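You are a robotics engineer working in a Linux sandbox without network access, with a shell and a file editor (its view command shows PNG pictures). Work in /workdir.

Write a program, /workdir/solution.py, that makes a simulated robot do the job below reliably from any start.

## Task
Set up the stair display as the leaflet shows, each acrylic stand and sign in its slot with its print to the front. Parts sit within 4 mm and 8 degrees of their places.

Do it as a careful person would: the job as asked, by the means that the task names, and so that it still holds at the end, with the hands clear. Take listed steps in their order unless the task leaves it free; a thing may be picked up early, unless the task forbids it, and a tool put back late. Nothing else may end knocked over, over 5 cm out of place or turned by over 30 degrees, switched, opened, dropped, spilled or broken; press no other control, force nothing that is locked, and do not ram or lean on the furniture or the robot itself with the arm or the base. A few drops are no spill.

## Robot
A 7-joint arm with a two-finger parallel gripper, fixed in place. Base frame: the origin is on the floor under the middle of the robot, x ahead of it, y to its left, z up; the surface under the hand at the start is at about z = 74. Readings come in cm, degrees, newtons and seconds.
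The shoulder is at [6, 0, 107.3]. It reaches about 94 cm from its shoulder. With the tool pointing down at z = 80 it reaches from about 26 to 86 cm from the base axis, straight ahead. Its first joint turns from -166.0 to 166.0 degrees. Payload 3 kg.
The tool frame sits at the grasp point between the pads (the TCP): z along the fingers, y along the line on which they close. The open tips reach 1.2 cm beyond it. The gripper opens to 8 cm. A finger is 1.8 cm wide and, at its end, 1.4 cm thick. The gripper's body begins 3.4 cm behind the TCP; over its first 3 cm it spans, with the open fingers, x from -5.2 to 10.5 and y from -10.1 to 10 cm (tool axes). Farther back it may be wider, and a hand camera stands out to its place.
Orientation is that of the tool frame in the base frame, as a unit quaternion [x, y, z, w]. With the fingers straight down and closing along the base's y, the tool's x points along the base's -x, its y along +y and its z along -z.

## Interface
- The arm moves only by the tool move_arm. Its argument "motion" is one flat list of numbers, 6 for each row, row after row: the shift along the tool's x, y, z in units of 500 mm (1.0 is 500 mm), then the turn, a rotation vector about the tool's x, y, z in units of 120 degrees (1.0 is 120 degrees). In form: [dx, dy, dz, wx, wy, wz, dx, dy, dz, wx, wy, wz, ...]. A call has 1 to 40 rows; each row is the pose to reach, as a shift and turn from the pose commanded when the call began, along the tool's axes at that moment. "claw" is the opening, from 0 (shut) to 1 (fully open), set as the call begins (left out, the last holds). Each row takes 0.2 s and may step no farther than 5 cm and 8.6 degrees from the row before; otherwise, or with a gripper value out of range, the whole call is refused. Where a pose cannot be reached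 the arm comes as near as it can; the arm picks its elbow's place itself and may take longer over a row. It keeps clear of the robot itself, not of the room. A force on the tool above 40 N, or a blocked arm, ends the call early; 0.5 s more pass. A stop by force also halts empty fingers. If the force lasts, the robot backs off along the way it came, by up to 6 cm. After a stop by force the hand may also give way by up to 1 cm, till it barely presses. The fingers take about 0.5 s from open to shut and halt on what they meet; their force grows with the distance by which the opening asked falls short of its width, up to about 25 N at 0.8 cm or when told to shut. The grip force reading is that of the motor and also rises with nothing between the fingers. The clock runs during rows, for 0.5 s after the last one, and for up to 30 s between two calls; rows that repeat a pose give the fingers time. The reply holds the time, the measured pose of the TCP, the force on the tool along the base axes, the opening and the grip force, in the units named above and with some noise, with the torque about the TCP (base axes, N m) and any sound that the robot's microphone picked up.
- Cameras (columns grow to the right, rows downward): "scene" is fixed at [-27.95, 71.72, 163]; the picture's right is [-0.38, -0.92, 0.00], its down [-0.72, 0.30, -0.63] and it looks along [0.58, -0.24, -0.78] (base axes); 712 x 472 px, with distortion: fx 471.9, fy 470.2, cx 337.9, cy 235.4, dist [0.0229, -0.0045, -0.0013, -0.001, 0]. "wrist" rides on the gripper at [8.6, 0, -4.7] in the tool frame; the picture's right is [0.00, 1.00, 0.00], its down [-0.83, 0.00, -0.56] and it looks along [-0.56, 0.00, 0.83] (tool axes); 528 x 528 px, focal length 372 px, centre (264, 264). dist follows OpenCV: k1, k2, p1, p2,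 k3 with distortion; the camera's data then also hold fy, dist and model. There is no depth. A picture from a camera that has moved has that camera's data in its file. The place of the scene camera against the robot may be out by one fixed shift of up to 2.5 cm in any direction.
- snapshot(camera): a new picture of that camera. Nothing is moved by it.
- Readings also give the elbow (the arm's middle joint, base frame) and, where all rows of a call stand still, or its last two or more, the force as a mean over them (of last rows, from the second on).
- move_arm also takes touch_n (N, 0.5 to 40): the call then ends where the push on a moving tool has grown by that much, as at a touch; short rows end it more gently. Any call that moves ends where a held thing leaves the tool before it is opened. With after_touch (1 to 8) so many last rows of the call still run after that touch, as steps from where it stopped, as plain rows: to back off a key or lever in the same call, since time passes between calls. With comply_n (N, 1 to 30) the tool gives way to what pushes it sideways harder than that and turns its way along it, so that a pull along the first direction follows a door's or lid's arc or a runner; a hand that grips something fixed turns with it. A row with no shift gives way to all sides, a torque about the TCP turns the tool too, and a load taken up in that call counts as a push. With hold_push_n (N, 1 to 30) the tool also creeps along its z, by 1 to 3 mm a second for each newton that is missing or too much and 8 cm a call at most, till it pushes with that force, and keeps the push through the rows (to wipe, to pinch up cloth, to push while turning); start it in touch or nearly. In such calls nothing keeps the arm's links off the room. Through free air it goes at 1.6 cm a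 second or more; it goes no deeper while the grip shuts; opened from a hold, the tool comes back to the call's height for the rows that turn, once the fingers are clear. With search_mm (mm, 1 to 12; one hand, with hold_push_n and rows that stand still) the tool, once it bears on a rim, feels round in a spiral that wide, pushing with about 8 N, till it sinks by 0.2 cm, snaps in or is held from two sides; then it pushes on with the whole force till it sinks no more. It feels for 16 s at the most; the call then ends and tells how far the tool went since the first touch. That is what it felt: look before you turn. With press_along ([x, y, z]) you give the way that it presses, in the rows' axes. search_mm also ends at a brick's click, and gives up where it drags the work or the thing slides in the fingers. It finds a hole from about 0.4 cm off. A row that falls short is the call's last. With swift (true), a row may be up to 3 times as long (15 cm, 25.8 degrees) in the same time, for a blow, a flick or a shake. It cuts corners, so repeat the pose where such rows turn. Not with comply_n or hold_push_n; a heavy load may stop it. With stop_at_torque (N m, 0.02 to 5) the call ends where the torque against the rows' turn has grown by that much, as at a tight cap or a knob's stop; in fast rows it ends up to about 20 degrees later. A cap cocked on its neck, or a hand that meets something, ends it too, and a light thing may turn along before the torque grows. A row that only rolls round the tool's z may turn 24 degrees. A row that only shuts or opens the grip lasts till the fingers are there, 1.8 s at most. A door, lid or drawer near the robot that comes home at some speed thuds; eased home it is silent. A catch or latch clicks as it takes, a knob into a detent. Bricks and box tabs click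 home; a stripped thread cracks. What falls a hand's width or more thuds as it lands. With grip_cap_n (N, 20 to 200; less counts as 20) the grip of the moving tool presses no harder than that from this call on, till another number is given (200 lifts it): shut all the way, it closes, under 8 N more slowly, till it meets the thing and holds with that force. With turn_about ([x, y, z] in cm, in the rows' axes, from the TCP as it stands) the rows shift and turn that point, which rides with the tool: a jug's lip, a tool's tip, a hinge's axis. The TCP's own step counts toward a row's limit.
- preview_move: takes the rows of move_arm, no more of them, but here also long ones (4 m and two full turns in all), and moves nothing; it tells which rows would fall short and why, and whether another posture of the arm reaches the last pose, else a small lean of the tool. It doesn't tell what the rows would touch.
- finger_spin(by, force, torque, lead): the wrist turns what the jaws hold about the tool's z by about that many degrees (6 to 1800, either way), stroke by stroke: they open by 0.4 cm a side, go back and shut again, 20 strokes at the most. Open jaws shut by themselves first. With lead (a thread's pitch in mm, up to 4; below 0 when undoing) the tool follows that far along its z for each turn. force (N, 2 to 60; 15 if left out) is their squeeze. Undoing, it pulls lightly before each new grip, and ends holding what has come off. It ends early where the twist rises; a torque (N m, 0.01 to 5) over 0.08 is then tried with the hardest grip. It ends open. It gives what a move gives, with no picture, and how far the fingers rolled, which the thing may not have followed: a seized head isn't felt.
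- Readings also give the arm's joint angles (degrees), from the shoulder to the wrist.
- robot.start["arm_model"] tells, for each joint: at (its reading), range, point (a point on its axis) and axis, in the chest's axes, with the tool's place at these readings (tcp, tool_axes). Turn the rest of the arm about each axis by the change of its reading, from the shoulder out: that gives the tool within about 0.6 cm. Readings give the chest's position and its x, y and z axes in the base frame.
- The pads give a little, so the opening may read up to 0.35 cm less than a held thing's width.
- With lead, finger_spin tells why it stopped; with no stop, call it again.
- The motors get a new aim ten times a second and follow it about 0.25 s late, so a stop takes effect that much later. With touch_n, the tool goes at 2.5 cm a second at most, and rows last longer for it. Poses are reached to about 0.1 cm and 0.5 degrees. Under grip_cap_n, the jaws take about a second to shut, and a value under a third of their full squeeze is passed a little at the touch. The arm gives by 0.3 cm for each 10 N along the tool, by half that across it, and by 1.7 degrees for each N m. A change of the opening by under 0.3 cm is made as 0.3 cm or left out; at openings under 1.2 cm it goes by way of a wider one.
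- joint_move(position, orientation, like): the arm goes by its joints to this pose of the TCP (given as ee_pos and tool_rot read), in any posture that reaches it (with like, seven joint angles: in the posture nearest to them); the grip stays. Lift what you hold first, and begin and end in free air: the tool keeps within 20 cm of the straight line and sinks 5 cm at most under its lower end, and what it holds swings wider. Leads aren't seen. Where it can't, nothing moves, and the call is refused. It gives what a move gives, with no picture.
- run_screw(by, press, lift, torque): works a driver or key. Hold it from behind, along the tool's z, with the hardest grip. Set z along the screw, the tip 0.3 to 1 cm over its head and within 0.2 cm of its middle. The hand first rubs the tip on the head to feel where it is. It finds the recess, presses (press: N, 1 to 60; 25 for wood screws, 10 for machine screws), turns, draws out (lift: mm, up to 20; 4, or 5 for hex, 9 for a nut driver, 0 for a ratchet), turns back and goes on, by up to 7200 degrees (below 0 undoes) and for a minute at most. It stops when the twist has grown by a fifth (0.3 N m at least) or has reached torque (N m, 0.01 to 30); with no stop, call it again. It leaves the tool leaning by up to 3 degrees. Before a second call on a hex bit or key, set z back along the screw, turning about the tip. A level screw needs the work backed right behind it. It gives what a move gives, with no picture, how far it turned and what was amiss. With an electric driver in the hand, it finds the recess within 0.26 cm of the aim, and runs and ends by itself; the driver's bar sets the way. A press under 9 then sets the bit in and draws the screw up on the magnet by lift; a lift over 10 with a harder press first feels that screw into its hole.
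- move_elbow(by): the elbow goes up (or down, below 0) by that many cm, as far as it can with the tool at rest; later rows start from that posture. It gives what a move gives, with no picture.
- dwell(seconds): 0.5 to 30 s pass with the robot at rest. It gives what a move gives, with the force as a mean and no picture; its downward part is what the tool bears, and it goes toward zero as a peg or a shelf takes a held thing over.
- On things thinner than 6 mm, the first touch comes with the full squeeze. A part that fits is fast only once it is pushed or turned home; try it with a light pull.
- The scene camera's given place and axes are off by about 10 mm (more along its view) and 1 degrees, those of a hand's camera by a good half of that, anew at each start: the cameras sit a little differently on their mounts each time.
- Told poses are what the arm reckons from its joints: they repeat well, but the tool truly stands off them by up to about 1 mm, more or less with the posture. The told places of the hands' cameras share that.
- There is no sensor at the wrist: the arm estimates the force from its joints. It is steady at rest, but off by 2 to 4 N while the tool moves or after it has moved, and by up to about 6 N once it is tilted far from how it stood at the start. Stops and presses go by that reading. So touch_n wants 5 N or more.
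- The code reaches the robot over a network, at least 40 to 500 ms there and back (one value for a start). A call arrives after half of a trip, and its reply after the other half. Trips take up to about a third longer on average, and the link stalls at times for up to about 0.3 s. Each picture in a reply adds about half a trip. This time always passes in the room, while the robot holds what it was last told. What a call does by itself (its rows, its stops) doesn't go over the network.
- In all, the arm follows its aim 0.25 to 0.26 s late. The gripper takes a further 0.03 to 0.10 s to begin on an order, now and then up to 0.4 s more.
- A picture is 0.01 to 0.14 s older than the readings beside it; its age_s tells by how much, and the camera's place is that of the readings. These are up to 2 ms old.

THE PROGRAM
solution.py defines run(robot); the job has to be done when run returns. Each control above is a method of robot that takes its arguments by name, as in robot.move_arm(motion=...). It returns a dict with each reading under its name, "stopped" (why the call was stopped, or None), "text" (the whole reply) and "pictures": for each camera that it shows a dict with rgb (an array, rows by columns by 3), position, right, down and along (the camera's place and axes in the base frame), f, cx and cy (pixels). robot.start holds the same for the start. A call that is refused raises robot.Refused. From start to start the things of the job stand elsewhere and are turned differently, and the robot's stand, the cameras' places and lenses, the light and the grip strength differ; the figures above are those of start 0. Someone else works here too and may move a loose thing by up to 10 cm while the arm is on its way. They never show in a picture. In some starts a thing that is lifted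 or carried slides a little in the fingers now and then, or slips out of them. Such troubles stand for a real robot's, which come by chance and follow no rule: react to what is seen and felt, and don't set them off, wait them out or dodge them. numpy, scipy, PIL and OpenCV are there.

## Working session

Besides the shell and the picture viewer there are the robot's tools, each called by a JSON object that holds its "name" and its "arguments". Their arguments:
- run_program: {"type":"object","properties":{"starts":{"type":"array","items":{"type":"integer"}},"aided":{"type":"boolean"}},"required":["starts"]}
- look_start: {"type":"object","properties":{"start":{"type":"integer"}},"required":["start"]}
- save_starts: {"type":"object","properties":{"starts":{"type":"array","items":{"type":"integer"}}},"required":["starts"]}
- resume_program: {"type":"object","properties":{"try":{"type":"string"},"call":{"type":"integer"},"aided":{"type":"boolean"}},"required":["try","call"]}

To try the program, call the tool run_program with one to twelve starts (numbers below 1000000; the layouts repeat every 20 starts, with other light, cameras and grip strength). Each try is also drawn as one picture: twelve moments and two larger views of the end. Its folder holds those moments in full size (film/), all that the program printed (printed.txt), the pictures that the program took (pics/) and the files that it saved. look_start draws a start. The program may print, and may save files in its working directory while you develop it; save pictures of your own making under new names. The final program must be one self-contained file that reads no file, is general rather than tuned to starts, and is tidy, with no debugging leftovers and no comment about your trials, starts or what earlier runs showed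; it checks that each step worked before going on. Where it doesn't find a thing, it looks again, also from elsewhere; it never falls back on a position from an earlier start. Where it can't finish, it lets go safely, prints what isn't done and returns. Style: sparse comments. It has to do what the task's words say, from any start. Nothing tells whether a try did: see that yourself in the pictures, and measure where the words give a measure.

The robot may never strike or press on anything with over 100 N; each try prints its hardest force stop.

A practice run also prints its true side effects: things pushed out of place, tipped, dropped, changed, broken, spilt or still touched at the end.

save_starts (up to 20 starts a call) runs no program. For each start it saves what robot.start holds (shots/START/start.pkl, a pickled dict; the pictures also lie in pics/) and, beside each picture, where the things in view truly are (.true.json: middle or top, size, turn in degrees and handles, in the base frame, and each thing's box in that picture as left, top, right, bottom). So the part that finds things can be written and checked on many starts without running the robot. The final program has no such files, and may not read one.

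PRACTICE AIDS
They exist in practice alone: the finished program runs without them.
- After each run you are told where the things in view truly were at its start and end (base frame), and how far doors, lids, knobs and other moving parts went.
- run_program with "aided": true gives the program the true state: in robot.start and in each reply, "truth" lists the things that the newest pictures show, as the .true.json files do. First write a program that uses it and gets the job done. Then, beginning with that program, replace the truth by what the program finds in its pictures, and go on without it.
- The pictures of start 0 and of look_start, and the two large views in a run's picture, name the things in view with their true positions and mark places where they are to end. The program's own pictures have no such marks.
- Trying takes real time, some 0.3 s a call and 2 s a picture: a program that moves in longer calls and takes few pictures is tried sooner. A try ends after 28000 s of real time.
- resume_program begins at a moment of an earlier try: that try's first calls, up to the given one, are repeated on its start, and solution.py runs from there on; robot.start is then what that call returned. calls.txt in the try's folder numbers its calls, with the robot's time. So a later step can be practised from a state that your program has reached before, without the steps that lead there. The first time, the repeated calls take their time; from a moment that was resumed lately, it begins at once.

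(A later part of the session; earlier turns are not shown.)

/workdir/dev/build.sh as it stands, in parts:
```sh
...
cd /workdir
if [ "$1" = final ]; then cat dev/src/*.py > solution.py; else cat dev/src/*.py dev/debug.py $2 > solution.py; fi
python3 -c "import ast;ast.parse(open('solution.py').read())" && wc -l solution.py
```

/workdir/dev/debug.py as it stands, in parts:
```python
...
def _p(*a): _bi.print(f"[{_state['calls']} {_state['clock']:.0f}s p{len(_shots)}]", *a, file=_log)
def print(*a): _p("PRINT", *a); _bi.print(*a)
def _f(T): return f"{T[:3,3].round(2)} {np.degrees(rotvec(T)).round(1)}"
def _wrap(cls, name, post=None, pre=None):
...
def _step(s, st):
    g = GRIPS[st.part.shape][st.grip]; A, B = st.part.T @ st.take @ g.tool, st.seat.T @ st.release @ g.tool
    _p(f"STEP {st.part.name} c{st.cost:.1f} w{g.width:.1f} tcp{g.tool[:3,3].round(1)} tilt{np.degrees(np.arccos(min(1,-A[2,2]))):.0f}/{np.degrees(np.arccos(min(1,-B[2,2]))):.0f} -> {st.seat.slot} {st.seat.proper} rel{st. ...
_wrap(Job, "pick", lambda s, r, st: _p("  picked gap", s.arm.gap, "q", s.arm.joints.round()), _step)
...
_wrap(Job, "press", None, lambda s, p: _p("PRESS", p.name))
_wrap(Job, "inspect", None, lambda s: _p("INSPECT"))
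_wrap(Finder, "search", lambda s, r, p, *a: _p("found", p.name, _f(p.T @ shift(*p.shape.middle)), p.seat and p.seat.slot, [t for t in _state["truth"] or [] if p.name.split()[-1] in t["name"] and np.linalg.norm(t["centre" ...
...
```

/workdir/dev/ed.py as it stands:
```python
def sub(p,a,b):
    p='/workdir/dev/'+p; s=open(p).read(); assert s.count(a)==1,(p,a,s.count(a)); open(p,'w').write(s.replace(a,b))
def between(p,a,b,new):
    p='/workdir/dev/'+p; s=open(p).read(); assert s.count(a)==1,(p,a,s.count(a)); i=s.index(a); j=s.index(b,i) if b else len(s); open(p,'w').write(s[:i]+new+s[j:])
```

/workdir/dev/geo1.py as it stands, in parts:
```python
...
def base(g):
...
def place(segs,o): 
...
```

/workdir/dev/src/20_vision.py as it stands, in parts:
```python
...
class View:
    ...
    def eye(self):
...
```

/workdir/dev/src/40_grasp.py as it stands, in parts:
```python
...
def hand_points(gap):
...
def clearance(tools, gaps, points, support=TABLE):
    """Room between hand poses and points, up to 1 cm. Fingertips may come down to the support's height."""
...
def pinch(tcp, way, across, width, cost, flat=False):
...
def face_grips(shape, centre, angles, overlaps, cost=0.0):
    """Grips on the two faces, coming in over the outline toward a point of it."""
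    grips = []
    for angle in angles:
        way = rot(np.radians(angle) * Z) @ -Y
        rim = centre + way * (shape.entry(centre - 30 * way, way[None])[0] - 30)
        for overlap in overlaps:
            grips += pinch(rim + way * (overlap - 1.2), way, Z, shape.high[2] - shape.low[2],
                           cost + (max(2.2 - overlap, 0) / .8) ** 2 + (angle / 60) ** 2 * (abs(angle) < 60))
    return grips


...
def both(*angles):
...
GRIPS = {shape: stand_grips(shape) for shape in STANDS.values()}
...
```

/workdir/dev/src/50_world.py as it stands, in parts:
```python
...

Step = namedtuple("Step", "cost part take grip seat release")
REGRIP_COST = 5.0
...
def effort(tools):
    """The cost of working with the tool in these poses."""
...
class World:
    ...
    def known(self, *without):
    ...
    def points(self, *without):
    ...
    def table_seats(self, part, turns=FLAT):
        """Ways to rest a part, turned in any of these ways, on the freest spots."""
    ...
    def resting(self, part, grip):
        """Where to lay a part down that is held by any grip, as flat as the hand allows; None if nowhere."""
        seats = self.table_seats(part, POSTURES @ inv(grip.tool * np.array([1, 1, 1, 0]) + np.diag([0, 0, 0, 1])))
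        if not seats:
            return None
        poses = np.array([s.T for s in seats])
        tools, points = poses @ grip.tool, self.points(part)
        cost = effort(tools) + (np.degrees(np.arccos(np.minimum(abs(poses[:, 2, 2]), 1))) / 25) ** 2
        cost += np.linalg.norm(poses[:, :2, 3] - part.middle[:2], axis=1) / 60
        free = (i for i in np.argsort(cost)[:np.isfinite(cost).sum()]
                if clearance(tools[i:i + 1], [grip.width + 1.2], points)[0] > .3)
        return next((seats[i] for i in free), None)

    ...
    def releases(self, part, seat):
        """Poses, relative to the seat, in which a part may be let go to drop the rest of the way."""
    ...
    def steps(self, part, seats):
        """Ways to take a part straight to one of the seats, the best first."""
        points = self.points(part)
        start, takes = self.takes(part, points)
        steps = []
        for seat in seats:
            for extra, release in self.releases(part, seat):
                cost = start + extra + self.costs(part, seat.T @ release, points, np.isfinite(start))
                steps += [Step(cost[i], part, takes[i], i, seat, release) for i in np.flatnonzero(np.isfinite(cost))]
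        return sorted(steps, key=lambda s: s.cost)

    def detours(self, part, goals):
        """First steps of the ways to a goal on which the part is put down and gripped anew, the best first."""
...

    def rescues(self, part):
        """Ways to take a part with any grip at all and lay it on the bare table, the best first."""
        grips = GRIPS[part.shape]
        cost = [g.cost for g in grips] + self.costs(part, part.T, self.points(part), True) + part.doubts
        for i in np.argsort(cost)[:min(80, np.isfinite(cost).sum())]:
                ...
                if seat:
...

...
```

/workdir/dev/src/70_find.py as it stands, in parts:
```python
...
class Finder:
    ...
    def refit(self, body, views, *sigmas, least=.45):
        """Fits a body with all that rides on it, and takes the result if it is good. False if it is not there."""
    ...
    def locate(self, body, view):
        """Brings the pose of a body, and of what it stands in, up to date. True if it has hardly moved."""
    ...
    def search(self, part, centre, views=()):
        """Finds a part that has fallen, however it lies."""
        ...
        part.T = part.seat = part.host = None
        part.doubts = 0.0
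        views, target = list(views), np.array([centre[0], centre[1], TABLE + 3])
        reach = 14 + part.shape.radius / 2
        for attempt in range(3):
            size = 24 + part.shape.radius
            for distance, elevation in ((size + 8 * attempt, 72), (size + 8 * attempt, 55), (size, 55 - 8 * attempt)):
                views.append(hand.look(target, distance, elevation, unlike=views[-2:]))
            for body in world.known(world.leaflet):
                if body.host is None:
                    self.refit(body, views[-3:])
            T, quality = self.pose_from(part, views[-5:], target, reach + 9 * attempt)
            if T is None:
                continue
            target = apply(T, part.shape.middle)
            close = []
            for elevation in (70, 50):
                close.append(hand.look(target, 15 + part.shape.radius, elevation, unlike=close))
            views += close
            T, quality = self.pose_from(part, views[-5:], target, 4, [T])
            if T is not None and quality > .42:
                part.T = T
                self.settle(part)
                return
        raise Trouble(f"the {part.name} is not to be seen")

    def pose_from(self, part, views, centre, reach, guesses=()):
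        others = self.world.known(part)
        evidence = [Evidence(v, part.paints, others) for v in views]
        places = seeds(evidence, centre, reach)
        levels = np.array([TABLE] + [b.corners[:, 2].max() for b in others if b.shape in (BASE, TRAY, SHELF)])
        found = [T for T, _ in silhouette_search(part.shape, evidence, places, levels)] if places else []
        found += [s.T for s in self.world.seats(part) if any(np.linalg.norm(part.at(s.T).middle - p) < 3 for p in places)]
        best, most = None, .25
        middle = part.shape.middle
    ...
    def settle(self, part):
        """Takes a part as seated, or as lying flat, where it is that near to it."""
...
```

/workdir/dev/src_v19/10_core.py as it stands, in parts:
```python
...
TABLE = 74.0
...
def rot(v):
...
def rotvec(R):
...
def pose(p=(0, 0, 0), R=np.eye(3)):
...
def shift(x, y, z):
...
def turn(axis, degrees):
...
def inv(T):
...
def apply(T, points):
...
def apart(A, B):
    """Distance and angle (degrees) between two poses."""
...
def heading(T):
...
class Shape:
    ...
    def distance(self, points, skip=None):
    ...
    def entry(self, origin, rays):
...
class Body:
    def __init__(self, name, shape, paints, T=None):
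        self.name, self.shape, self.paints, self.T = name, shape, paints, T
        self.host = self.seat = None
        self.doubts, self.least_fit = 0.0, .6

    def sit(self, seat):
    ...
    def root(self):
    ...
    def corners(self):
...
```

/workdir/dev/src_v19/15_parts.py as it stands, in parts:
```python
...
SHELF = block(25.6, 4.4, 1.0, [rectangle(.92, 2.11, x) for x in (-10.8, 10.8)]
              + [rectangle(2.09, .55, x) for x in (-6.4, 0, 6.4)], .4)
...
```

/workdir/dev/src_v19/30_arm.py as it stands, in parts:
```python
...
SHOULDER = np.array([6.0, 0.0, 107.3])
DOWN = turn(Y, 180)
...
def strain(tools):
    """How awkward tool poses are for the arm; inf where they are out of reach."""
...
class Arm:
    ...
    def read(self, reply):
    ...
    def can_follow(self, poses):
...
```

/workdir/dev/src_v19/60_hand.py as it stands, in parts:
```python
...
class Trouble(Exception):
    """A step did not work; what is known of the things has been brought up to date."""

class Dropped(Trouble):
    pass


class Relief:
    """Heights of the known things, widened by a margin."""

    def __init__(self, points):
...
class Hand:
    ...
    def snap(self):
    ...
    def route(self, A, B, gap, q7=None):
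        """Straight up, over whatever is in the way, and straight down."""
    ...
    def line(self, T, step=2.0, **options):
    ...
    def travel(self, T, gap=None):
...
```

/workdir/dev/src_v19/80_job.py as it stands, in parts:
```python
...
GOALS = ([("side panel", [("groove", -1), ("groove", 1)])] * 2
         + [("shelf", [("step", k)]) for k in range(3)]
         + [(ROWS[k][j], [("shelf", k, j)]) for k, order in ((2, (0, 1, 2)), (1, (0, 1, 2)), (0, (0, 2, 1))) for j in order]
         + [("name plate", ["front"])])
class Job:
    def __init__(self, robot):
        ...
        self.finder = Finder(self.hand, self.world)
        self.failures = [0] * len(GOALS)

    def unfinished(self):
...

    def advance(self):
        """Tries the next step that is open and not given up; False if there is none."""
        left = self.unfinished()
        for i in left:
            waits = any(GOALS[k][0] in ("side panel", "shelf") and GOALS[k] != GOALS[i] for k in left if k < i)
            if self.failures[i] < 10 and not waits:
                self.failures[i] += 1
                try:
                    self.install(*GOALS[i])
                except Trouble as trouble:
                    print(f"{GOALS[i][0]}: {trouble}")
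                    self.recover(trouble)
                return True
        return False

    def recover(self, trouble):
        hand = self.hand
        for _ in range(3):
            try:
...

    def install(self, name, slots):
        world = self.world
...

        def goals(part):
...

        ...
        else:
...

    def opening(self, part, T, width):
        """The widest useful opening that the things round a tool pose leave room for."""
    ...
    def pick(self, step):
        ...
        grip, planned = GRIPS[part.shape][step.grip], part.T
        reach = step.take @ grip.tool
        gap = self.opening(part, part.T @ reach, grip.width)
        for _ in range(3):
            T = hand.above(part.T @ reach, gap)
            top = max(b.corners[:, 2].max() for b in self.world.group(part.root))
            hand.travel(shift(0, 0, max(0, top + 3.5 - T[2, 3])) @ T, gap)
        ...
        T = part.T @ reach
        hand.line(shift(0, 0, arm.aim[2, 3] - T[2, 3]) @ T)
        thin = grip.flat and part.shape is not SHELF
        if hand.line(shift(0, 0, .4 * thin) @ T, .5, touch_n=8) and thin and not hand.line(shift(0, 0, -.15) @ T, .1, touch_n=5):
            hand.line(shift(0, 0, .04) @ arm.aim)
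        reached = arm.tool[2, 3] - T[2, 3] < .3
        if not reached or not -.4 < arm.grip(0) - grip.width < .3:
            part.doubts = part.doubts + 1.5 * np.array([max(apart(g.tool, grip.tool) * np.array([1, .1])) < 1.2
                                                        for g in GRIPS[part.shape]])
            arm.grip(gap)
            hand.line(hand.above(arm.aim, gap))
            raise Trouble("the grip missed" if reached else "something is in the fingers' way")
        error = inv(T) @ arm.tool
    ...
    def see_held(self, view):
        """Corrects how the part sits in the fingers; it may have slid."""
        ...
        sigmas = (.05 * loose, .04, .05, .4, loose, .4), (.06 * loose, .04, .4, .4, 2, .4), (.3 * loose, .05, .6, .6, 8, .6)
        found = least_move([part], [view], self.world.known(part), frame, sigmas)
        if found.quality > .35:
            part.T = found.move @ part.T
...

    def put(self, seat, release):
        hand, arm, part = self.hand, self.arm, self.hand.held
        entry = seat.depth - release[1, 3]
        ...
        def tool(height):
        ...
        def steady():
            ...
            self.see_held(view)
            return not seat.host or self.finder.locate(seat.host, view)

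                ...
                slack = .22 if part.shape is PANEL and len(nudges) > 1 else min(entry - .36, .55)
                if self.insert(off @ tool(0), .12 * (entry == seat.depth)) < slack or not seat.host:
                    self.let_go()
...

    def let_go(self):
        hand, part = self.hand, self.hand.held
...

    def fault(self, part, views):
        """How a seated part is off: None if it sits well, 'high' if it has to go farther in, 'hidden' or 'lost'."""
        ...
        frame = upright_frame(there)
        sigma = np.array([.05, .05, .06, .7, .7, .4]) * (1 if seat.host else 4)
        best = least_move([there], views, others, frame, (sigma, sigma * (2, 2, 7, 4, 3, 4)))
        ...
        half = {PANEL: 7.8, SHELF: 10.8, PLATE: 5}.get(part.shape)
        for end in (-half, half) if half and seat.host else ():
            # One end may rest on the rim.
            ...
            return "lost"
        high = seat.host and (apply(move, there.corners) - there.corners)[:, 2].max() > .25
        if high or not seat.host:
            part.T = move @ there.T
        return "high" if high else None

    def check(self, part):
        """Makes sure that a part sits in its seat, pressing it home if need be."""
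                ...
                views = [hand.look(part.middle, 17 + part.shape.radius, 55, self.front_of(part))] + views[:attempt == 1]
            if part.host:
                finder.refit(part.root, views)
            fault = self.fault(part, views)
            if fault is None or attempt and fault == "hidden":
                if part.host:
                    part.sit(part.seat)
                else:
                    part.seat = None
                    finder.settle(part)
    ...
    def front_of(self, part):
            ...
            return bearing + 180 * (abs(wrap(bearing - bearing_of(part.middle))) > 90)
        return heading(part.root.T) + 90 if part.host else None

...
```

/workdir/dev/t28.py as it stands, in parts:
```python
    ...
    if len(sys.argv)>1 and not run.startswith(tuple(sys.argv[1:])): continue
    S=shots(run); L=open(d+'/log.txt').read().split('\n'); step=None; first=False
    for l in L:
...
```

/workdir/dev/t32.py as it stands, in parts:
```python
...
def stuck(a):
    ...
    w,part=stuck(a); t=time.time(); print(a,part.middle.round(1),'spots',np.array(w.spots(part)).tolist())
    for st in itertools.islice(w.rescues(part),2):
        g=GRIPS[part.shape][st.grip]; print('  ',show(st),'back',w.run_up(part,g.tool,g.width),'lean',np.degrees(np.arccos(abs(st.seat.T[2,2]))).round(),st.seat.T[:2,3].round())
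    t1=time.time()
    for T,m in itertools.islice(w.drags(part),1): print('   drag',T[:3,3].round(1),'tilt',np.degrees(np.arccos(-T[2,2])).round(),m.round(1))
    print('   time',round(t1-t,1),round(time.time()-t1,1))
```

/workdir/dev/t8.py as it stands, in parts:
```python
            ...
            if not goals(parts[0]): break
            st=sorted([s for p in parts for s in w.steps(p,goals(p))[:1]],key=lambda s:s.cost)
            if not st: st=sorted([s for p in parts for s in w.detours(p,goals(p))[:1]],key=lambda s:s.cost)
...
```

```bash
cd /workdir && for d in runs/0*; do grep -H -B3 "slipped out" $d/log.txt 2>/dev/null | grep -E "picked|stop:|slipped|STEP" | cut -c1-210 | sed 's/  */ /g; s/runs\///; s/\/log.txt//'; grep -A1 "slipped out" $d/log.txt 2>/dev/null | grep SEARCH; done | grep -v picked | cut -c1-170 | head -90; ls runs | wc -l
```

```text
011_start2-[47 89s p14] stop: stopped in row 7: the held thing left the tool; the commande [] [75.32, 45.05, 87.95] [-1.8, 0.0, -0.1] 0.0
011_start2:[47 89s p14] PRINT side panel: the side panel slipped out of the fingers
[48 91s p14] SEARCH side panel [76.7 50.7 84.6]
012_start0-[75 142s p18] stop: stopped in row 6: the held thing left the tool; the commande [] [49.81, 71.71, 87.96] [0.3, -0.8, 1.2] 0.0
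012_start0:[75 142s p18] PRINT side panel: the side panel slipped out of the fingers
[76 144s p18] SEARCH side panel [45.8 75.  83.7]
013_start43-[224 402s p53] stop: stopped in row 5: the held thing left the tool; the commande [] [69.26, 26.82, 81.79] [-1.2, -0.7, 0.0] 0.0
013_start43:[224 402s p53] PRINT frog: the frog slipped out of the fingers
[225 403s p53] SEARCH frog [69.3 26.8 81.1]
013_start44-[92 185s p24] stop: stopped in row 4: the held thing left the tool; the commande [] [51.03, 53.18, 84.83] [0.2, -0.4, -0.5] 0.0
013_start44:[92 185s p24] PRINT shelf: the shelf slipped out of the fingers
[93 187s p24] SEARCH shelf [51.  53.  83.9]
013_start54-[165 288s p40] stop: stopped in row 6: the held thing left the tool; the commande [] [7.43, -69.32, 82.25] [-1.6, 1.5, -1.2] 0.0
013_start54:[165 288s p40] PRINT shelf: the shelf slipped out of the fingers
[166 290s p40] SEARCH shelf [  7.4 -69.3  81.3]
017_start54-[47 102s p15] stop: stopped in row 28: the held thing left the tool; the command [] [41.42, -26.25, 88.12] [0.6, 2.7, -0.9] 0.0
017_start54:[47 102s p15] PRINT side panel: the side panel slipped out of the fingers
[48 104s p15] SEARCH side panel [ 38.7 -30.6  83.9]
018_start71-[98 210s p27] stop: stopped in row 10: the held thing left the tool; the command ['heard: thud'] [30.49, 65.91, 88.89] [-1.6, 0.6, 3.0] 0.0
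018_start71:[98 210s p27] PRINT shelf: the shelf slipped out of the fingers
018_start71-[181 374s p47] stop: stopped in row 8: the held thing left the tool; the commande [] [58.22, 28.69, 85.98] [-0.2, -0.9, 1.9] 0.0
018_start71:[181 374s p47] PRINT cat: the cat slipped out of the fingers
[99 212s p27] SEARCH shelf [30.4 65.9 87.9]
[182 376s p47] SEARCH cat [58.2 28.7 85.5]
018_start76-[97 219s p27] stop: stopped in row 8: the held thing left the tool; the commande [] [54.56, 54.34, 79.86] [0.0, 0.9, -0.5] 0.0
018_start76:[97 219s p27] PRINT shelf: the shelf slipped out of the fingers
[98 221s p27] SEARCH shelf [54.6 54.3 79. ]
019_start80-[89 174s p27] stop: stopped in row 8: the held thing left the tool; the commande [] [51.87, 68.32, 88.11] [-1.2, 0.1, -0.1] 0.0
019_start80:[89 174s p27] PRINT side panel: the side panel slipped out of the fingers
[90 176s p27] SEARCH side panel [48.1 71.8 83.9]
019_start81-[69 143s p21] stop: stopped in row 8: the held thing left the tool; the commande [] [48.72, 65.45, 85.76] [-1.4, 0.4, -0.2] 0.0
019_start81:[69 143s p21] PRINT side panel: the side panel slipped out of the fingers
[70 144s p21] SEARCH side panel [50.4 66.1 85. ]
019_start89-[223 415s p58] stop: stopped in row 10: the held thing left the tool; the command [] [64.55, 2.59, 90.35] [2.2, 0.1, -0.6] 0.0
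019_start89:[223 415s p58] PRINT cloud: the cloud slipped out of the fingers
[224 417s p58] SEARCH cloud [64.6  2.6 88.7]
64
```

```bash
cd /workdir && cat dev/shot.py dev/tv.py | head -90; ls runs/019_start81; grep -n -E "PRINT|found|SEARCH" runs/019_start81/log.txt | cut -c1-200 | head -50
```

```text
# python3 dev/shot.py run out idx,idx [scale] [cols] [crop x0,y0,x1,y1]
exec(open('/workdir/dev/tv.py').read())
def restore(s):
    pic=dict(s['pic'],rgb=cv2.imdecode(s['pic']['rgb'],1)); v=View(pic,s['mount'],s['balance']); v.tool=s['tool']; v.bearing=0
    v.hand=[Body("finger", FINGER, ("black",), v.tool @ turn(Z, a) @ shift(0, s['gap'] / 2, 0)) for a in (0, 180)]
    w=World()
    for b,T in zip(w.bodies,s['poses']): b.T=T
    for p,st in zip(w.parts,s['seats']):
        if st:
            slot=st[0]; k=slot if slot is None or isinstance(slot,str) else slot[0]
            host={'groove':w.base,'step':w.base,'front':w.base,'tray':w.tray,'rack':w.rack,None:None}.get(k) if k!='shelf' else w.holder(('step',slot[1]))
            p.seat=Seat(slot,st[1],host,st[2],1.0); p.host=host
    return v,w
def shots(run): return pickle.load(open(glob.glob(f'/workdir/runs/{run}*/shots.pkl')[0],'rb'))
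if sys.argv[0].endswith('shot.py'):
    S=shots(sys.argv[1]); idx=[int(i) for i in sys.argv[3].split(',')]
    sc=float(sys.argv[4]) if len(sys.argv)>4 else 1; cols=int(sys.argv[5]) if len(sys.argv)>5 else 2
    ims=[]
    for i in idx:
        v,w=restore(S[i-1]); im=overlay(v,w.known() if not sys.argv[2].startswith('raw') else [],scale=sc)
        if len(sys.argv)>6:
            x0,y0,x1,y1=[int(float(a)*sc) for a in sys.argv[6].split(',')]; im=im[y0:y1,x0:x1]
        ims.append(im)
    mont(ims,'/workdir/v/'+sys.argv[2]+'.png',cols,1,idx)
import sys,pickle,numpy as np,cv2,time
src=''.join(open('/workdir/dev/src/'+f).read() for f in sorted(__import__('os').listdir('/workdir/dev/src')) if f.endswith('.py'))
exec(compile(src,'src','exec'))
sys.path.insert(0,'/workdir/dev')
from mont import mont
def overlay(view,bodies,others=(),scale=2,fitres=None):
    im=cv2.resize(np.clip(view.rgb,0,255).astype(np.uint8),None,fx=scale,fy=scale,interpolation=cv2.INTER_CUBIC)
    for b in bodies:
        p,n,r=visible_edges(view,b,[o for o in (*others,*bodies) if o is not b])
        if not len(p): continue
        sc,ex=edge_scores(view,b.paints,p,n,r,4); q=(sc*np.exp(-(np.clip(ex,-9,9)/1.3)**2)).max(1)
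        for u,k in zip(view.project(p),q):
            cv2.circle(im,tuple((((u+.5)*scale-.5)*16).round().astype(int).tolist()),16,(0,255,0) if k>.5 else (255,255,0) if k>.2 else (255,0,0),-1,cv2.LINE_AA,4)
    return im
import glob
def load(f):
    S=pickle.load(open(f,'rb')); t=[t for p in S for t in p['truth'] if t['name']=='display base'][0]
    base=Body('base',BASE,['wood'],pose(np.add(t['centre'],(0,0,1.1)))@turn(Z,t['yaw']))
    V=[View(p) for p in S]
    M=np.mean([inv(p['tool'])@v.told for v,p in zip(V,S)],0); M=pose(M[:3,3],rot(rotvec(M)))
    for v in V: v.tool=v.told@inv(M)
    m,T,n=calibrate(base,[v for v,p in zip(V,S) if p['tag']=='base' or p is S[1]])
    d=inv(base.T)@T; base.T=T
    for v in V: v.camera=v.told@m
    return S,V,base,m,d
import json
def truth_world(n):
    T=[]
    for f in glob.glob(f'/workdir/shots/{n}/pics/*.true.json'):
        d=json.load(open(f)); d=d if isinstance(d,list) else d.get('things',d)
        T+=[t for t in d if not any(t['name']==u['name'] and t['centre']==u['centre'] for u in T)]
    w=World(); P=lambda t,z: pose((*t['centre'][:2],z))@turn(Z,t['yaw'])
    g=lambda s:[t for t in T if s in t['name']]
    w.base.T=P(g('display base')[0],76.2); w.tray.T=P(g('frog')[0],76)@shift(0,3,0)
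    ps=g('panel'); a=P(ps[0],76.2)
    if len(ps)>1: a[:2,3]=np.mean([p['centre'][:2] for p in ps],0)
    else: a=a@shift(0,-3,0)
    w.rack.T=a
    for p,s in zip(w.panels,(-1,1)): p.sit([q for q in w.seats(p) if q.slot==('rack',s)][0])
    for s,t in zip(w.shelves,g('shelf')): s.T=P(t,75)
    for s in w.shelves:
        if s.T is None: s.T=w.shelves[0].T@shift(0,-7,0)
    for k,nm in enumerate(['bear','star','cat','fish','frog','cloud','bird','rabbit','price']):
        p=[s for s in w.stands if s.name==nm][0]; p.sit([q for q in w.seats(p) if q.slot==('tray',k)][0])
    w.plate.sit([q for q in w.seats(w.plate) if q.slot=='tray'][0])
    return w
def show(st):
    g=GRIPS[st.part.shape][st.grip]; T=st.seat.T@st.release@g.tool; A=st.part.T@st.take@g.tool
    return f"{st.part.name[:6]} c{st.cost:.1f} w{g.width:.1f} tcp{g.tool[:3,3].round(1)} tilt{np.degrees(np.arccos(-A[2,2])):.0f}/{np.degrees(np.arccos(-T[2,2])):.0f} {st.seat.slot} rel{st.release[1,3]:.1f}/{np.degrees(rotvec(st.release)[0]):.0f}"
calls.txt
film
film.png
log.txt
pics
printed.txt
shots.pkl
solution.py
13:[29 63s p11] PRINT LETGO side panel [33. 72. 84.] 6/13
14:[31 66s p11] PRINT side panel: let go
15:[32 68s p11] SEARCH side panel [37.4 61.  83.6]
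24:[43 94s p16] found side panel [39.49 74.15 76.14] [  5.6  12.  -53.5] None [{'name': 'stepped side panel', 'centre': [39.5, 74.2, 76.1], 'size': [15.6, 0.8, 11.2], 'yaw': -54.0, 'tilt': 90, 'foot_t
39:[69 143s p21] PRINT side panel: the side panel slipped out of the fingers
40:[70 144s p21] SEARCH side panel [50.4 66.1 85. ]
49:[80 172s p26] found side panel [44.96 69.05 74.4 ] [  0.    0.  -65.5] None [{'name': 'stepped side panel', 'centre': [44.9, 69.1, 74.4], 'size': [15.6, 0.8, 11.2], 'yaw': -66.0, 'tilt': 90, 'foot_
156:[247 452s p62] PRINT LETGO cat [54. 25. 86.] 8/21
157:[249 455s p62] PRINT cat: let go
158:[250 457s p62] SEARCH cat [49.5 34.5 88.4]
164:[260 479s p67] found cat [54.76 22.66 77.71] [136.5  51.4 -61.2] None [{'name': 'cat acrylic stand', 'centre': [54.8, 22.7, 77.7], 'size': [4.1, 0.5, 6.0], 'yaw': 38.0, 'tilt': 86, 'foot_top_z': [
165:[260 479s p67] PRINT cat: no way to grip it
166:[260 479s p67] PRINT cat: no way to grip it
167:[260 479s p67] PRINT cat: no way to grip it
168:[260 479s p67] PRINT cat: no way to grip it
169:[260 479s p67] PRINT cat: no way to grip it
170:[260 479s p67] PRINT cat: no way to grip it
171:[260 479s p67] PRINT cat: no way to grip it
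172:[260 479s p67] PRINT cat: no way to grip it
173:[260 479s p67] PRINT cat: no way to grip it
178:[268 498s p68] PRINT LETGO rabbit [39. 43. 95.] 15/21
181:[270 500s p68] PRINT rabbit: let go
182:[271 502s p68] SEARCH rabbit [32.9 46.1 95.9]
199:[293 561s p79] PRINT no place to look from
200:[293 561s p79] SEARCH rabbit [29.8 47.7 75.1]
216:[312 614s p88] PRINT rabbit: the rabbit is not to be seen
217:[312 614s p88] SEARCH rabbit [29.8 47.7 75.1]
233:[331 667s p97] PRINT rabbit: the rabbit is not to be seen
234:[331 667s p97] SEARCH rabbit [29.8 47.7 75.1]
250:[350 720s p106] PRINT rabbit: the rabbit is not to be seen
251:[350 720s p106] SEARCH rabbit [29.8 47.7 75.1]
268:[372 782s p117] PRINT rabbit: the rabbit is not to be seen
269:[372 782s p117] SEARCH rabbit [29.8 47.7 75.1]
286:[395 845s p128] PRINT rabbit: the rabbit is not to be seen
287:[395 845s p128] SEARCH rabbit [29.8 47.7 75.1]
299:[411 885s p136] PRINT rabbit: no place to look from
300:[411 885s p136] SEARCH rabbit [29.8 47.7 75.1]
316:[430 938s p145] PRINT rabbit: the rabbit is not to be seen
317:[430 938s p145] SEARCH rabbit [29.8 47.7 75.1]
333:[449 991s p154] PRINT rabbit: the rabbit is not to be seen
334:[449 991s p154] SEARCH rabbit [29.8 47.7 75.1]
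350:[468 1044s p163] PRINT rabbit: the rabbit is not to be seen
355:[477 1067s p164] PRINT LETGO bear [42. 21. 81.] 4/40
356:[479 1070s p164] PRINT bear: let go
357:[480 1072s p164] SEARCH bear [40.9 23.2 82.3]
364:[491 1096s p169] found bear [42.99 23.45 76.3 ] [  0.    0.  -18.5] None [{'name': 'bear acrylic stand', 'centre': [43.0, 23.5, 76.3], 'size': [4.1, 0.5, 5.7], 'yaw': -19.0, 'tilt': 90, 'foot_top_
388:[532 1189s p177] SEARCH frog [52.7 22.3 77.9]
395:[542 1208s p182] found frog [52.42 21.98 77.92] [ 97.7 -24.2 -20.7] None [{'name': 'frog acrylic stand', 'centre': [52.5, 22.1, 77.9], 'size': [4.1, 0.5, 5.7], 'yaw': -28.0, 'tilt': 10, 'foot_top_
396:[542 1208s p182] PRINT frog: it was not in its slot
414:[567 1257s p187] PRINT LETGO bird [45. 37. 87.] 10/40
```

```bash
cd /workdir && cat > /tmp/e1.py <<'EOF'
exec(open('/workdir/dev/ed.py').read())
sub('src/40_grasp.py','''        rim = centre + way * (shape.entry(centre - 30 * way, way[None])[0] - 30)
        for overlap in overlaps:
            grips += pinch(rim + way * (overlap - 1.2), way, Z, shape.high[2] - shape.low[2],
''','''        rim = shape.entry(centre - 30 * way, way[None])[0] - 30
        for overlap in overlaps if np.isfinite(rim) else ():
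            grips += pinch(centre + way * (rim + overlap - 1.2), way, Z, shape.high[2] - shape.low[2],
''')
EOF
python3 /tmp/e1.py; cat > /tmp/c1.py <<'EOF'
exec(open('/workdir/dev/t32.py').read())
for k,g in GRIPS.items():
    T=np.array([x.tool for x in g]); print(len(g), np.isfinite(T).all(), sum(x.rough for x in g))
w,part=stuck('019_start81:67:cat')
print(part.T.round(2))
grips=GRIPS[part.shape]
tools=part.T@np.array([g.tool for g in grips]); e=effort(tools)
room=clearance(tools,[max(1.3,g.width+.55) for g in grips],w.points(part),part.corners[:,2].min())
for wd in sorted({round(g.width,2) for g in grips}):
    m=np.array([round(g.width,2)==wd for g in grips])
    print(wd,m.sum(),np.isfinite(e[m]).sum(),np.sort(room[m&np.isfinite(e)])[-5:].round(2))
EOF
python3 /tmp/c1.py; python3 dev/shot.py 019_start81 a 66,67 1 2
```

```text
874 True 648
874 True 648
874 True 648
874 True 648
874 True 648
874 True 648
874 True 648
896 True 648
874 True 648
1272 True 1068
1488 True 1296
1212 True 936
[[ 0.51  0.68 -0.52 52.71]
 [ 0.4  -0.72 -0.56 24.83]
 [-0.76  0.08 -0.64 77.47]
 [ 0.    0.    0.    1.  ]]
0.5 252 36 [0. 0. 0. 0. 0.]
2 168 50 [-1.06 -0.89 -0.89 -0.82 -0.82]
4.12 286 76 [0. 0. 0. 0. 0.]
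6.0 168 38 [0.72 0.72 1.   1.   1.  ]
```

View /workdir/v/a.png

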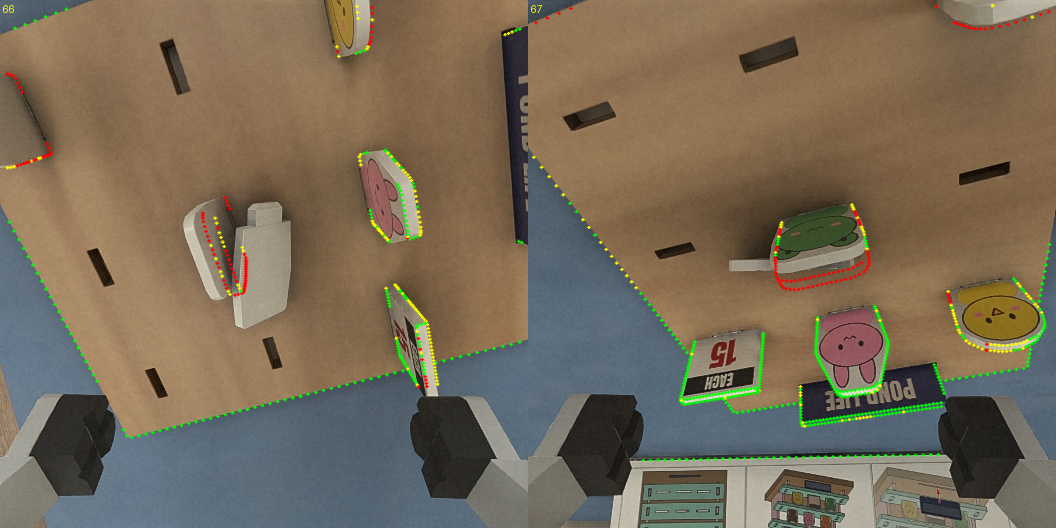

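```bash
cd /workdir && cat > /tmp/e2.py <<'EOF'
exec(open('/workdir/dev/ed.py').read())
W='src/50_world.py'
sub(W,'''Step = namedtuple("Step", "cost part take grip seat release")''','''Step = namedtuple("Step", "cost part take grip seat release run_up", defaults=[0])''')
between(W,'''    def rescues(self, part):''',None,'''    def rescues(self, part, goals):
        """Ways to take a fallen part with any grip at all and lay it on the bare table."""
        if part.seat:
            return []
        grips = GRIPS[part.shape]
        cost = [g.cost for g in grips] + self.costs(part, part.T, self.points(part), True) + part.doubts
        free = (i for i in np.argsort(cost)[:min(120, np.isfinite(cost).sum())]
                if self.run_up(part, grips[i].tool, grips[i].width) is not None)
        seats = ((i, self.resting(part, grips[i])) for i in itertools.islice(free, 8))
        return [Step(cost[i], part, np.eye(4), i, seat, np.eye(4)) for i, seat in seats if seat]

    def options(self, parts, slots):
        """Steps that take one of the parts to one of the slots, or nearer to it, the best first."""
        for ways in (self.steps, self.detours, self.rescues):
            steps = [step for p in parts for step in ways(p, [s for s in self.seats(p) if s.proper and s.slot in slots])]
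            steps = (s if s.part.seat else s._replace(run_up=self.run_up(s.part, *GRIPS[s.part.shape][s.grip][:2]))
                     for s in sorted(steps, key=lambda s: s.cost)[:80])
            yield from itertools.islice((s for s in steps if s.run_up is not None), 12)

    def around(self, part):
        """Points on the things near a part, but for those that it has pushed aside."""
        found = [apply(b.T, b.shape.points) for b in self.known(part)]
        found = np.vstack([p for p in found if part.shape.distance(apply(inv(part.T), p)).min() > -.15])
        return found[np.linalg.norm(found[:, :2] - part.middle[:2], axis=1) < part.shape.radius + 11]

    def run_up(self, part, hold, width, carries=True):
        """How far back along its fingers the hand is free to rise from a loose part; None if it never is."""
        points, around, T = self.points(*[part][carries:]), self.around(part), part.T @ hold
        points = points[np.linalg.norm(points[:, :2] - T[:2, 3], axis=1) < 35]
        for back in (0, 2, 4, 6, 9):
            path = np.array([shift(0, 0, .3) @ T @ shift(0, 0, -d) for d in range(back)]
                            + [shift(0, 0, h) @ T @ shift(0, 0, -back) for h in (.3, 1, 2, 3, 4.5, 6, 8, 10, 12, 15)])
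            if not np.isfinite(strain(path[:back + 1])).all() or clearance(path, [width + .7] * len(path), points).min() < .05:
                continue
            if not carries or all(part.shape.distance(apply(hold @ inv(P), around)).min(initial=0) > -.2 for P in path):
                return back
        return None

    def drags(self, part):
        """Ways to draw a part to a more open place under the shut fingertips: a tool pose, its run-up and a shift."""
        points, middle, floor = self.points(part), part.middle, part.corners[:, 2].min()
        walls, around = (p[p[:, 2] > floor + .8] for p in (points, self.around(part)))
        moves = np.array([rot(np.radians(a) * Z) @ (d, 0, 0) for a in range(0, 360, 20) for d in (3, 6, 9)] + [0 * X])
        ends = (middle + moves)[:, :2]
        radius = np.linalg.norm(ends - SHOULDER[:2], axis=1)
        value = np.minimum(cKDTree(walls[:, :2]).query(ends)[0], 9) - .6 * np.maximum(abs(radius - 56) - 16, 0)
        good = (value > value[-1] + 1) & (cKDTree(self.bare).query(ends)[0] < 3)
        for k in np.flatnonzero(good):
            good[k] = all(part.shape.distance(apply(inv(part.T), around - t * moves[k])).min(initial=0) > -.15
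                          for t in (.2, .4, .7, 1))
        skin = part.shape.skin[part.shape.skin[:, 1] @ part.T[2, :3] > .5, 0]
        sites = apply(part.T, skin[::max(1, len(skin) // 16)])
        tips = [turn(Z, a) @ turn(Y, t) @ DOWN @ shift(-.9 * np.sign(t), 0, -1.2) for a in range(0, 360, 30)
                for t in both(0, 15, 30, 45, 58)]
        tools = np.array([pose(site) @ tip for site in sites for tip in tips]).reshape(-1, 4, 4)
        cost = effort(tools) + np.repeat(np.linalg.norm(sites - middle, axis=1) / part.shape.radius, len(tips))
        for T in tools[np.argsort(cost)[:min(600, np.isfinite(cost).sum() * good.any())]]:
            back = self.run_up(part, inv(part.T) @ T, -.7, False) if clearance(T[None], [0], points, floor)[0] > .2 else None
            for k in sorted(np.flatnonzero(good & (back is not None)), key=lambda k: .1 * np.linalg.norm(moves[k]) - value[k]):
                path = np.array([pose(t * moves[k]) @ T for t in (.25, .5, .75, 1)])
                if np.isfinite(strain(path)).all() and clearance(path, [0] * 4, points, floor).min() > .2:
                    yield T, back, moves[k]
                    break
''')
sub(W,'''        """Ways to take a part straight to one of the seats, the best first."""''','''        """Ways to take a part straight to one of the seats."""''')
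sub(W,'''        return sorted(steps, key=lambda s: s.cost)

    def detours''','''        return steps

    def detours''')
sub(W,'''POSTURES @ inv(grip.tool * np.array([1, 1, 1, 0]) + np.diag([0, 0, 0, 1])))''','''POSTURES @ pose(R=grip.tool[:3, :3].T))''')

sub('src/60_hand.py','''class Dropped(Trouble):
    pass
''','''class Dropped(Trouble):
    pass


class Stuck(Trouble):
    """Trying again at once would not help."""
''')
sub('src/70_find.py','''        raise Trouble(f"the {part.name} is not to be seen")''','''        raise Stuck(f"the {part.name} is not to be seen")''')

J='src/80_job.py'
sub(J,'''        self.failures = [0] * len(GOALS)
''','''        self.tries, self.delays = [0] * len(GOALS), [0] * len(GOALS)
''')
between(J,'''    def advance(self):''','''    def recover(''','''    def advance(self):
        """Tries the next step that is open; one that is stuck waits for the others. False if there is none."""
        left = self.unfinished()
        free = [i for i in left if self.tries[i] < 16 and self.delays[i] < 4
                and not any(GOALS[k][0] in ("side panel", "shelf") and GOALS[k] != GOALS[i] for k in left if k < i)]
        if not free:
            return False
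        i = min(free, key=lambda i: self.delays[i] + 2.5 * (GOALS[i][0] == "name plate"))
        self.tries[i] += 1
        try:
            self.install(*GOALS[i], self.delays[i])
        except Trouble as trouble:
            print(f"{GOALS[i][0]}: {trouble}")
            self.delays[i] += isinstance(trouble, Stuck)
            self.recover(trouble)
        return True

''')
between(J,'''    def install(self''','''    def opening(''','''    def install(self, name, slots, delays):
        world = self.world
        parts = [p for p in world.parts if p.name == name and not (p.seat and p.seat.proper)]
        for part in parts:
            if part.T is None and all(p.T is None for p in parts):
                self.finder.search(part, (part.last, world.base.middle, world.tray.middle, part.last)[delays])
            elif delays and part.T is not None and not part.seat:
                self.finder.search(part, part.middle)
        parts = [p for p in parts if p.T is not None and not (p.seat and p.seat.proper)]
        step = next((s for s in world.options(parts, slots) if self.within_reach(s)), None)
        if step:
            self.pick(step)
            self.place(step.seat, step.release)
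        elif parts and not (self.crowded(parts) and not delays or any(self.drag(p) for p in parts if not p.seat)):
            raise Stuck("no way to grip it")

    def within_reach(self, step):
        grip = GRIPS[step.part.shape][step.grip]
        pick, put = step.part.T @ step.take @ grip.tool, step.seat.T @ step.release @ grip.tool
        path = [*self.hand.route(self.arm.aim, pick, 8, self.arm.joints[6]), *[pick] * 4, *self.hand.route(pick, put, 8), put]
        return self.arm.can_follow(path)

''')
sub(J,'''        elif parts and not (self.crowded(parts) and not delays or any(self.drag(p) for p in parts if not p.seat)):
''','''        elif parts and not (delays and any(self.drag(p) for p in parts if not p.seat)):
''')
sub(J,'''        reach = step.take @ grip.tool
''','''        reach, back = step.take @ grip.tool, shift(0, 0, -step.run_up)
''')
sub(J,'''            T = hand.above(part.T @ reach, gap)
''','''            T = hand.above(part.T @ reach @ back, gap)
''')
sub(J,'''        hand.line(shift(0, 0, arm.aim[2, 3] - T[2, 3]) @ T)
        thin = grip.flat and part.shape is not SHELF
        if hand.line(shift(0, 0, .4 * thin) @ T, .5, touch_n=8) and thin and not hand.line(shift(0, 0, -.15) @ T, .1, touch_n=5):
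            hand.line(shift(0, 0, .04) @ arm.aim)
        reached = arm.tool[2, 3] - T[2, 3] < .3
''','''        thin = grip.flat and part.shape is not SHELF
        if self.descend(shift(0, 0, .4 * thin) @ T, step.run_up) and thin and not hand.line(shift(0, 0, -.15) @ T, .1, touch_n=5):
            hand.line(shift(0, 0, .04) @ arm.aim)
        reached = arm.tool[2, 3] - T[2, 3] < .3 and apart(arm.tool, T)[0] < .5
''')
sub(J,'''            arm.grip(gap)
            hand.line(hand.above(arm.aim, gap))
            raise''','''            arm.grip(gap)
            self.rise(step.run_up)
            raise''')
sub(J,'''        part.doubts = 0.0
        hand.line(shift(0, 0, 1.5) @ arm.aim, .6)
''','''        part.doubts = 0.0
        if step.run_up:
            hand.line(shift(0, 0, .3) @ arm.aim, .3)
            hand.line(arm.aim @ back, .6)
        hand.line(shift(0, 0, 1.5) @ arm.aim, .6)

    def descend(self, T, run_up=0):
        """Comes to a pose from straight above, and over the run-up along the fingers. False at a touch."""
        start = shift(0, 0, .3) @ T @ shift(0, 0, -run_up) if run_up else T
        self.hand.line(shift(0, 0, self.arm.aim[2, 3] - start[2, 3]) @ start)
        return self.hand.line(start, .5, touch_n=8) and (not run_up or self.hand.line(T, .4, touch_n=8))

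    def rise(self, run_up=0):
        hand, arm = self.hand, self.arm
        if run_up:
            hand.line(shift(0, 0, .3) @ arm.aim @ shift(0, 0, -run_up), 1, touch_n=10)
        hand.line(shift(0, 0, 1) @ hand.above(arm.aim, arm.gap), 1.5)

    def drag(self, part):
        """Draws a part that cannot be gripped to a more open place; False if there is no way to."""
        hand, arm = self.hand, self.arm
        for T, run_up, move in itertools.islice(self.world.drags(part), 8):
            above = hand.above(T @ shift(0, 0, -run_up), 0)
            if arm.can_follow([*hand.route(arm.aim, above, 8, arm.joints[6]), *[T] * 4, pose(move) @ T]):
                hand.travel(above, 0)
                if self.descend(shift(0, 0, .5) @ T, run_up) and not hand.line(shift(0, 0, -.6) @ T, .1, touch_n=5):
                    hand.line(pose(move - .08 * Z) @ arm.aim, .4, touch_n=18)
                centre = part.middle + arm.tool[:3, 3] - T[:3, 3]
                self.rise(run_up)
                self.finder.search(part, centre)
                return True
        return False
''')
sub(J,'''self.world.known(part), frame, sigmas)
        if found''','''self.world.known(part), frame, sigmas, .04)
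        if found''')
sub(J,'''    def put(self, seat, release):
''','''    def place(self, seat, release):
        part = self.hand.held
        if seat.host:
            self.put(seat, release)
            self.check(part)
        else:
            self.lay(seat.T)

    def lay(self, T):
        """Lays the held part on the table and finds how it has come to rest."""
        hand, arm, part = self.hand, self.arm, self.hand.held
        hand.travel(hand.above(T @ hand.hold, arm.gap))
        self.see_held(hand.snap())
        lowest = min(part.corners[:, 2].min(), apply(arm.tool, hand_points(arm.gap))[:, 2].min())
        down = shift(0, 0, TABLE - lowest) @ arm.aim
        if hand.line(shift(0, 0, .6) @ down, .5, touch_n=8):
            hand.line(shift(0, 0, -.4) @ down, .12, touch_n=5)
        self.let_go(3 * (not hand.grip.flat))
        if abs(part.T[2, 2]) > .95 and self.finder.refit(part, [hand.snap()], (.4, .4, .3, 5, 5, 4), least=.65):
            self.finder.settle(part)
        else:
            self.finder.search(part, part.middle)

    def put(self, seat, release):
''')
sub(J,'''            return not seat.host or self.finder.locate(seat.host, view)''','''            return self.finder.locate(seat.host, view)''')
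sub(J,''' < slack or not seat.host:''',''' < slack:''')
between(J,'''    def let_go(self):''','''    def fault(''','''    def let_go(self, run_up=0):
        hand, part = self.hand, self.hand.held
        gap = self.opening(part, self.arm.tool, hand.grip.width)
        hand.held = None
        self.arm.grip(gap)
        self.rise(run_up)

    def set_down(self):
        """Puts what the hand holds in the handiest safe place."""
        world, part, grip = self.world, self.hand.held, self.hand.grip
        wanted, points = np.array([g is grip and not g.rough for g in GRIPS[part.shape]]), world.points(part)
        seats = [s for s in world.seats(part) if not s.proper] + world.table_seats(part)
        costs = [world.costs(part, s.T, points, wanted).min() + apart(s.T, part.T)[1] / 90 for s in seats]
        seat = seats[np.argmin(costs)] if np.isfinite(min(costs, default=np.inf)) else world.resting(part, grip)
        if not seat:
            raise Trouble(f"no place for the {part.name}")
        self.place(seat, world.releases(part, seat)[0][1])

''')
sub(J,'''        sigma = np.array([.05, .05, .06, .7, .7, .4]) * (1 if seat.host else 4)''','''        sigma = np.array([.05, .05, .06, .7, .7, .4])''')
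sub(J,'''if half and seat.host else ():''','''if half else ():''')
sub(J,'''        high = seat.host and (apply(move, there.corners) - there.corners)[:, 2].max() > .25
        if high or not seat.host:
            part.T = move @ there.T
        return "high" if high else None
''','''        if (apply(move, there.corners) - there.corners)[:, 2].max() < .25:
            return None
        part.T = move @ there.T
        return "high"
''')
sub(J,'''            if part.host:
                finder.refit(part.root, views)
''','''            finder.refit(part.root, views)
''')
sub(J,'''                if part.host:
                    part.sit(part.seat)
                else:
                    part.seat = None
                    finder.settle(part)
                return
''','''                part.sit(part.seat)
                return
''')
sub(J,'''        return heading(part.root.T) + 90 if part.host else None''','''        return heading(part.root.T) + 90''')
sub('src/10_core.py','''        self.host = self.seat = None
''','''        self.host = self.seat = self.last = None
''')
sub('src/70_find.py','''        part.doubts = 0.0
        views, target''','''        part.doubts, part.last = 0.0, centre if part.last is None else part.last
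        views, target''')
sub('src/70_find.py','''                part.T = T
                self.settle(part)''','''                part.T, part.last = T, None
                self.settle(part)''')
sub('debug.py','''_wrap(Job, "inspect"''','''_wrap(Job, "drag", lambda s, r, p: _p("DRAG", p.name, r))
_wrap(Job, "lay", lambda s, r, T: _p("LAY done"), lambda s, T: _p("LAY", _f(T)))
_wrap(Job, "inspect"''')
sub('debug.py','''rotvec(st.release)[0]):.0f}")''','''rotvec(st.release)[0]):.0f} up{st.run_up} {'rough' * g.rough}")''')
sub('t32.py','itertools.islice(w.rescues(part),2)','w.rescues(part,[])[:2]')
sub('t32.py','for T,m in','for T,_,m in')
sub('t8.py',"w.steps(p,goals(p))[:1]","w.steps(p,goals(p))")
EOF
python3 /tmp/e2.py && python3 dev/t32.py 019_start80:32:panel 019_start81:67:cat 019_start81:192:bird 019_start85:83:plate 019_start89:63:cloud 019_start89:100:bird
```

```text
[874, 874, 874, 874, 874, 874, 874, 896, 874, 1272, 1488, 1212]
019_start80:32:panel [50.5 79.6 76.6] spots [[73.0, -3.0], [83.0, 7.0], [-3.0, 89.0]]
   drag [47.3 73.7 77.4] tilt 30.0 [ 8.5 -3.1  0. ]
   time 0.0 0.1
019_start81:67:cat [54.8 22.7 77.7] spots [[71.0, -1.0], [5.0, 61.0], [79.0, 11.0]]
   cat c1.0 w6.0 tcp[-0.2  3.  -1.3] tilt7/15 None rel0.0/0 back 0 lean 30.0 [77. 13.]
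   cat c1.0 w6.0 tcp[-0.2  3.  -1.3] tilt7/30 None rel0.0/0 back 0 lean 15.0 [76. 11.]
   drag [55.5 22.5 78.9] tilt 0.0 [ 4.5 -7.8  0. ]
   time 3.0 0.1
019_start81:192:bird [40.1 45.6 76.4] spots [[5.0, 61.0], [73.0, 1.0], [-7.0, 69.0]]
   time 0.5 2.5
019_start85:83:plate [54.4 36.4 76.2] spots [[7.0, 57.0], [71.0, -5.0], [-3.0, 67.0]]
   name p c0.0 w0.5 tcp[-0.  1.  0.] tilt0/48 None rel0.0/0 back 0 lean 56.0 [71. -4.]
   name p c0.0 w0.5 tcp[-0.  1.  0.] tilt0/48 None rel0.0/0 back 0 lean 56.0 [71. -4.]
   drag [53.8 36.8 79.2] tilt 0.0 [-3.  0.  0.]
   time 4.2 0.0
019_start89:63:cloud [64.   2.8 78.4] spots [[49.0, -35.0], [63.0, -35.0], [45.0, 51.0]]
   cloud c1.5 w0.5 tcp[1.6 1.7 0. ] tilt1/30 None rel0.0/0 back 0 lean 60.0 [ 62. -33.]
   cloud c2.3 w0.5 tcp[0.8 0.4 0. ] tilt29/40 None rel0.0/0 back 0 lean 50.0 [ 64. -33.]
   drag [63.9  2.4 81.6] tilt 0.0 [8.5 3.1 0. ]
   time 3.8 0.1
019_start89:100:bird [60.3  6.4 76.5] spots [[49.0, -35.0], [45.0, 51.0], [63.0, -35.0]]
   time 0.3 0.0
```

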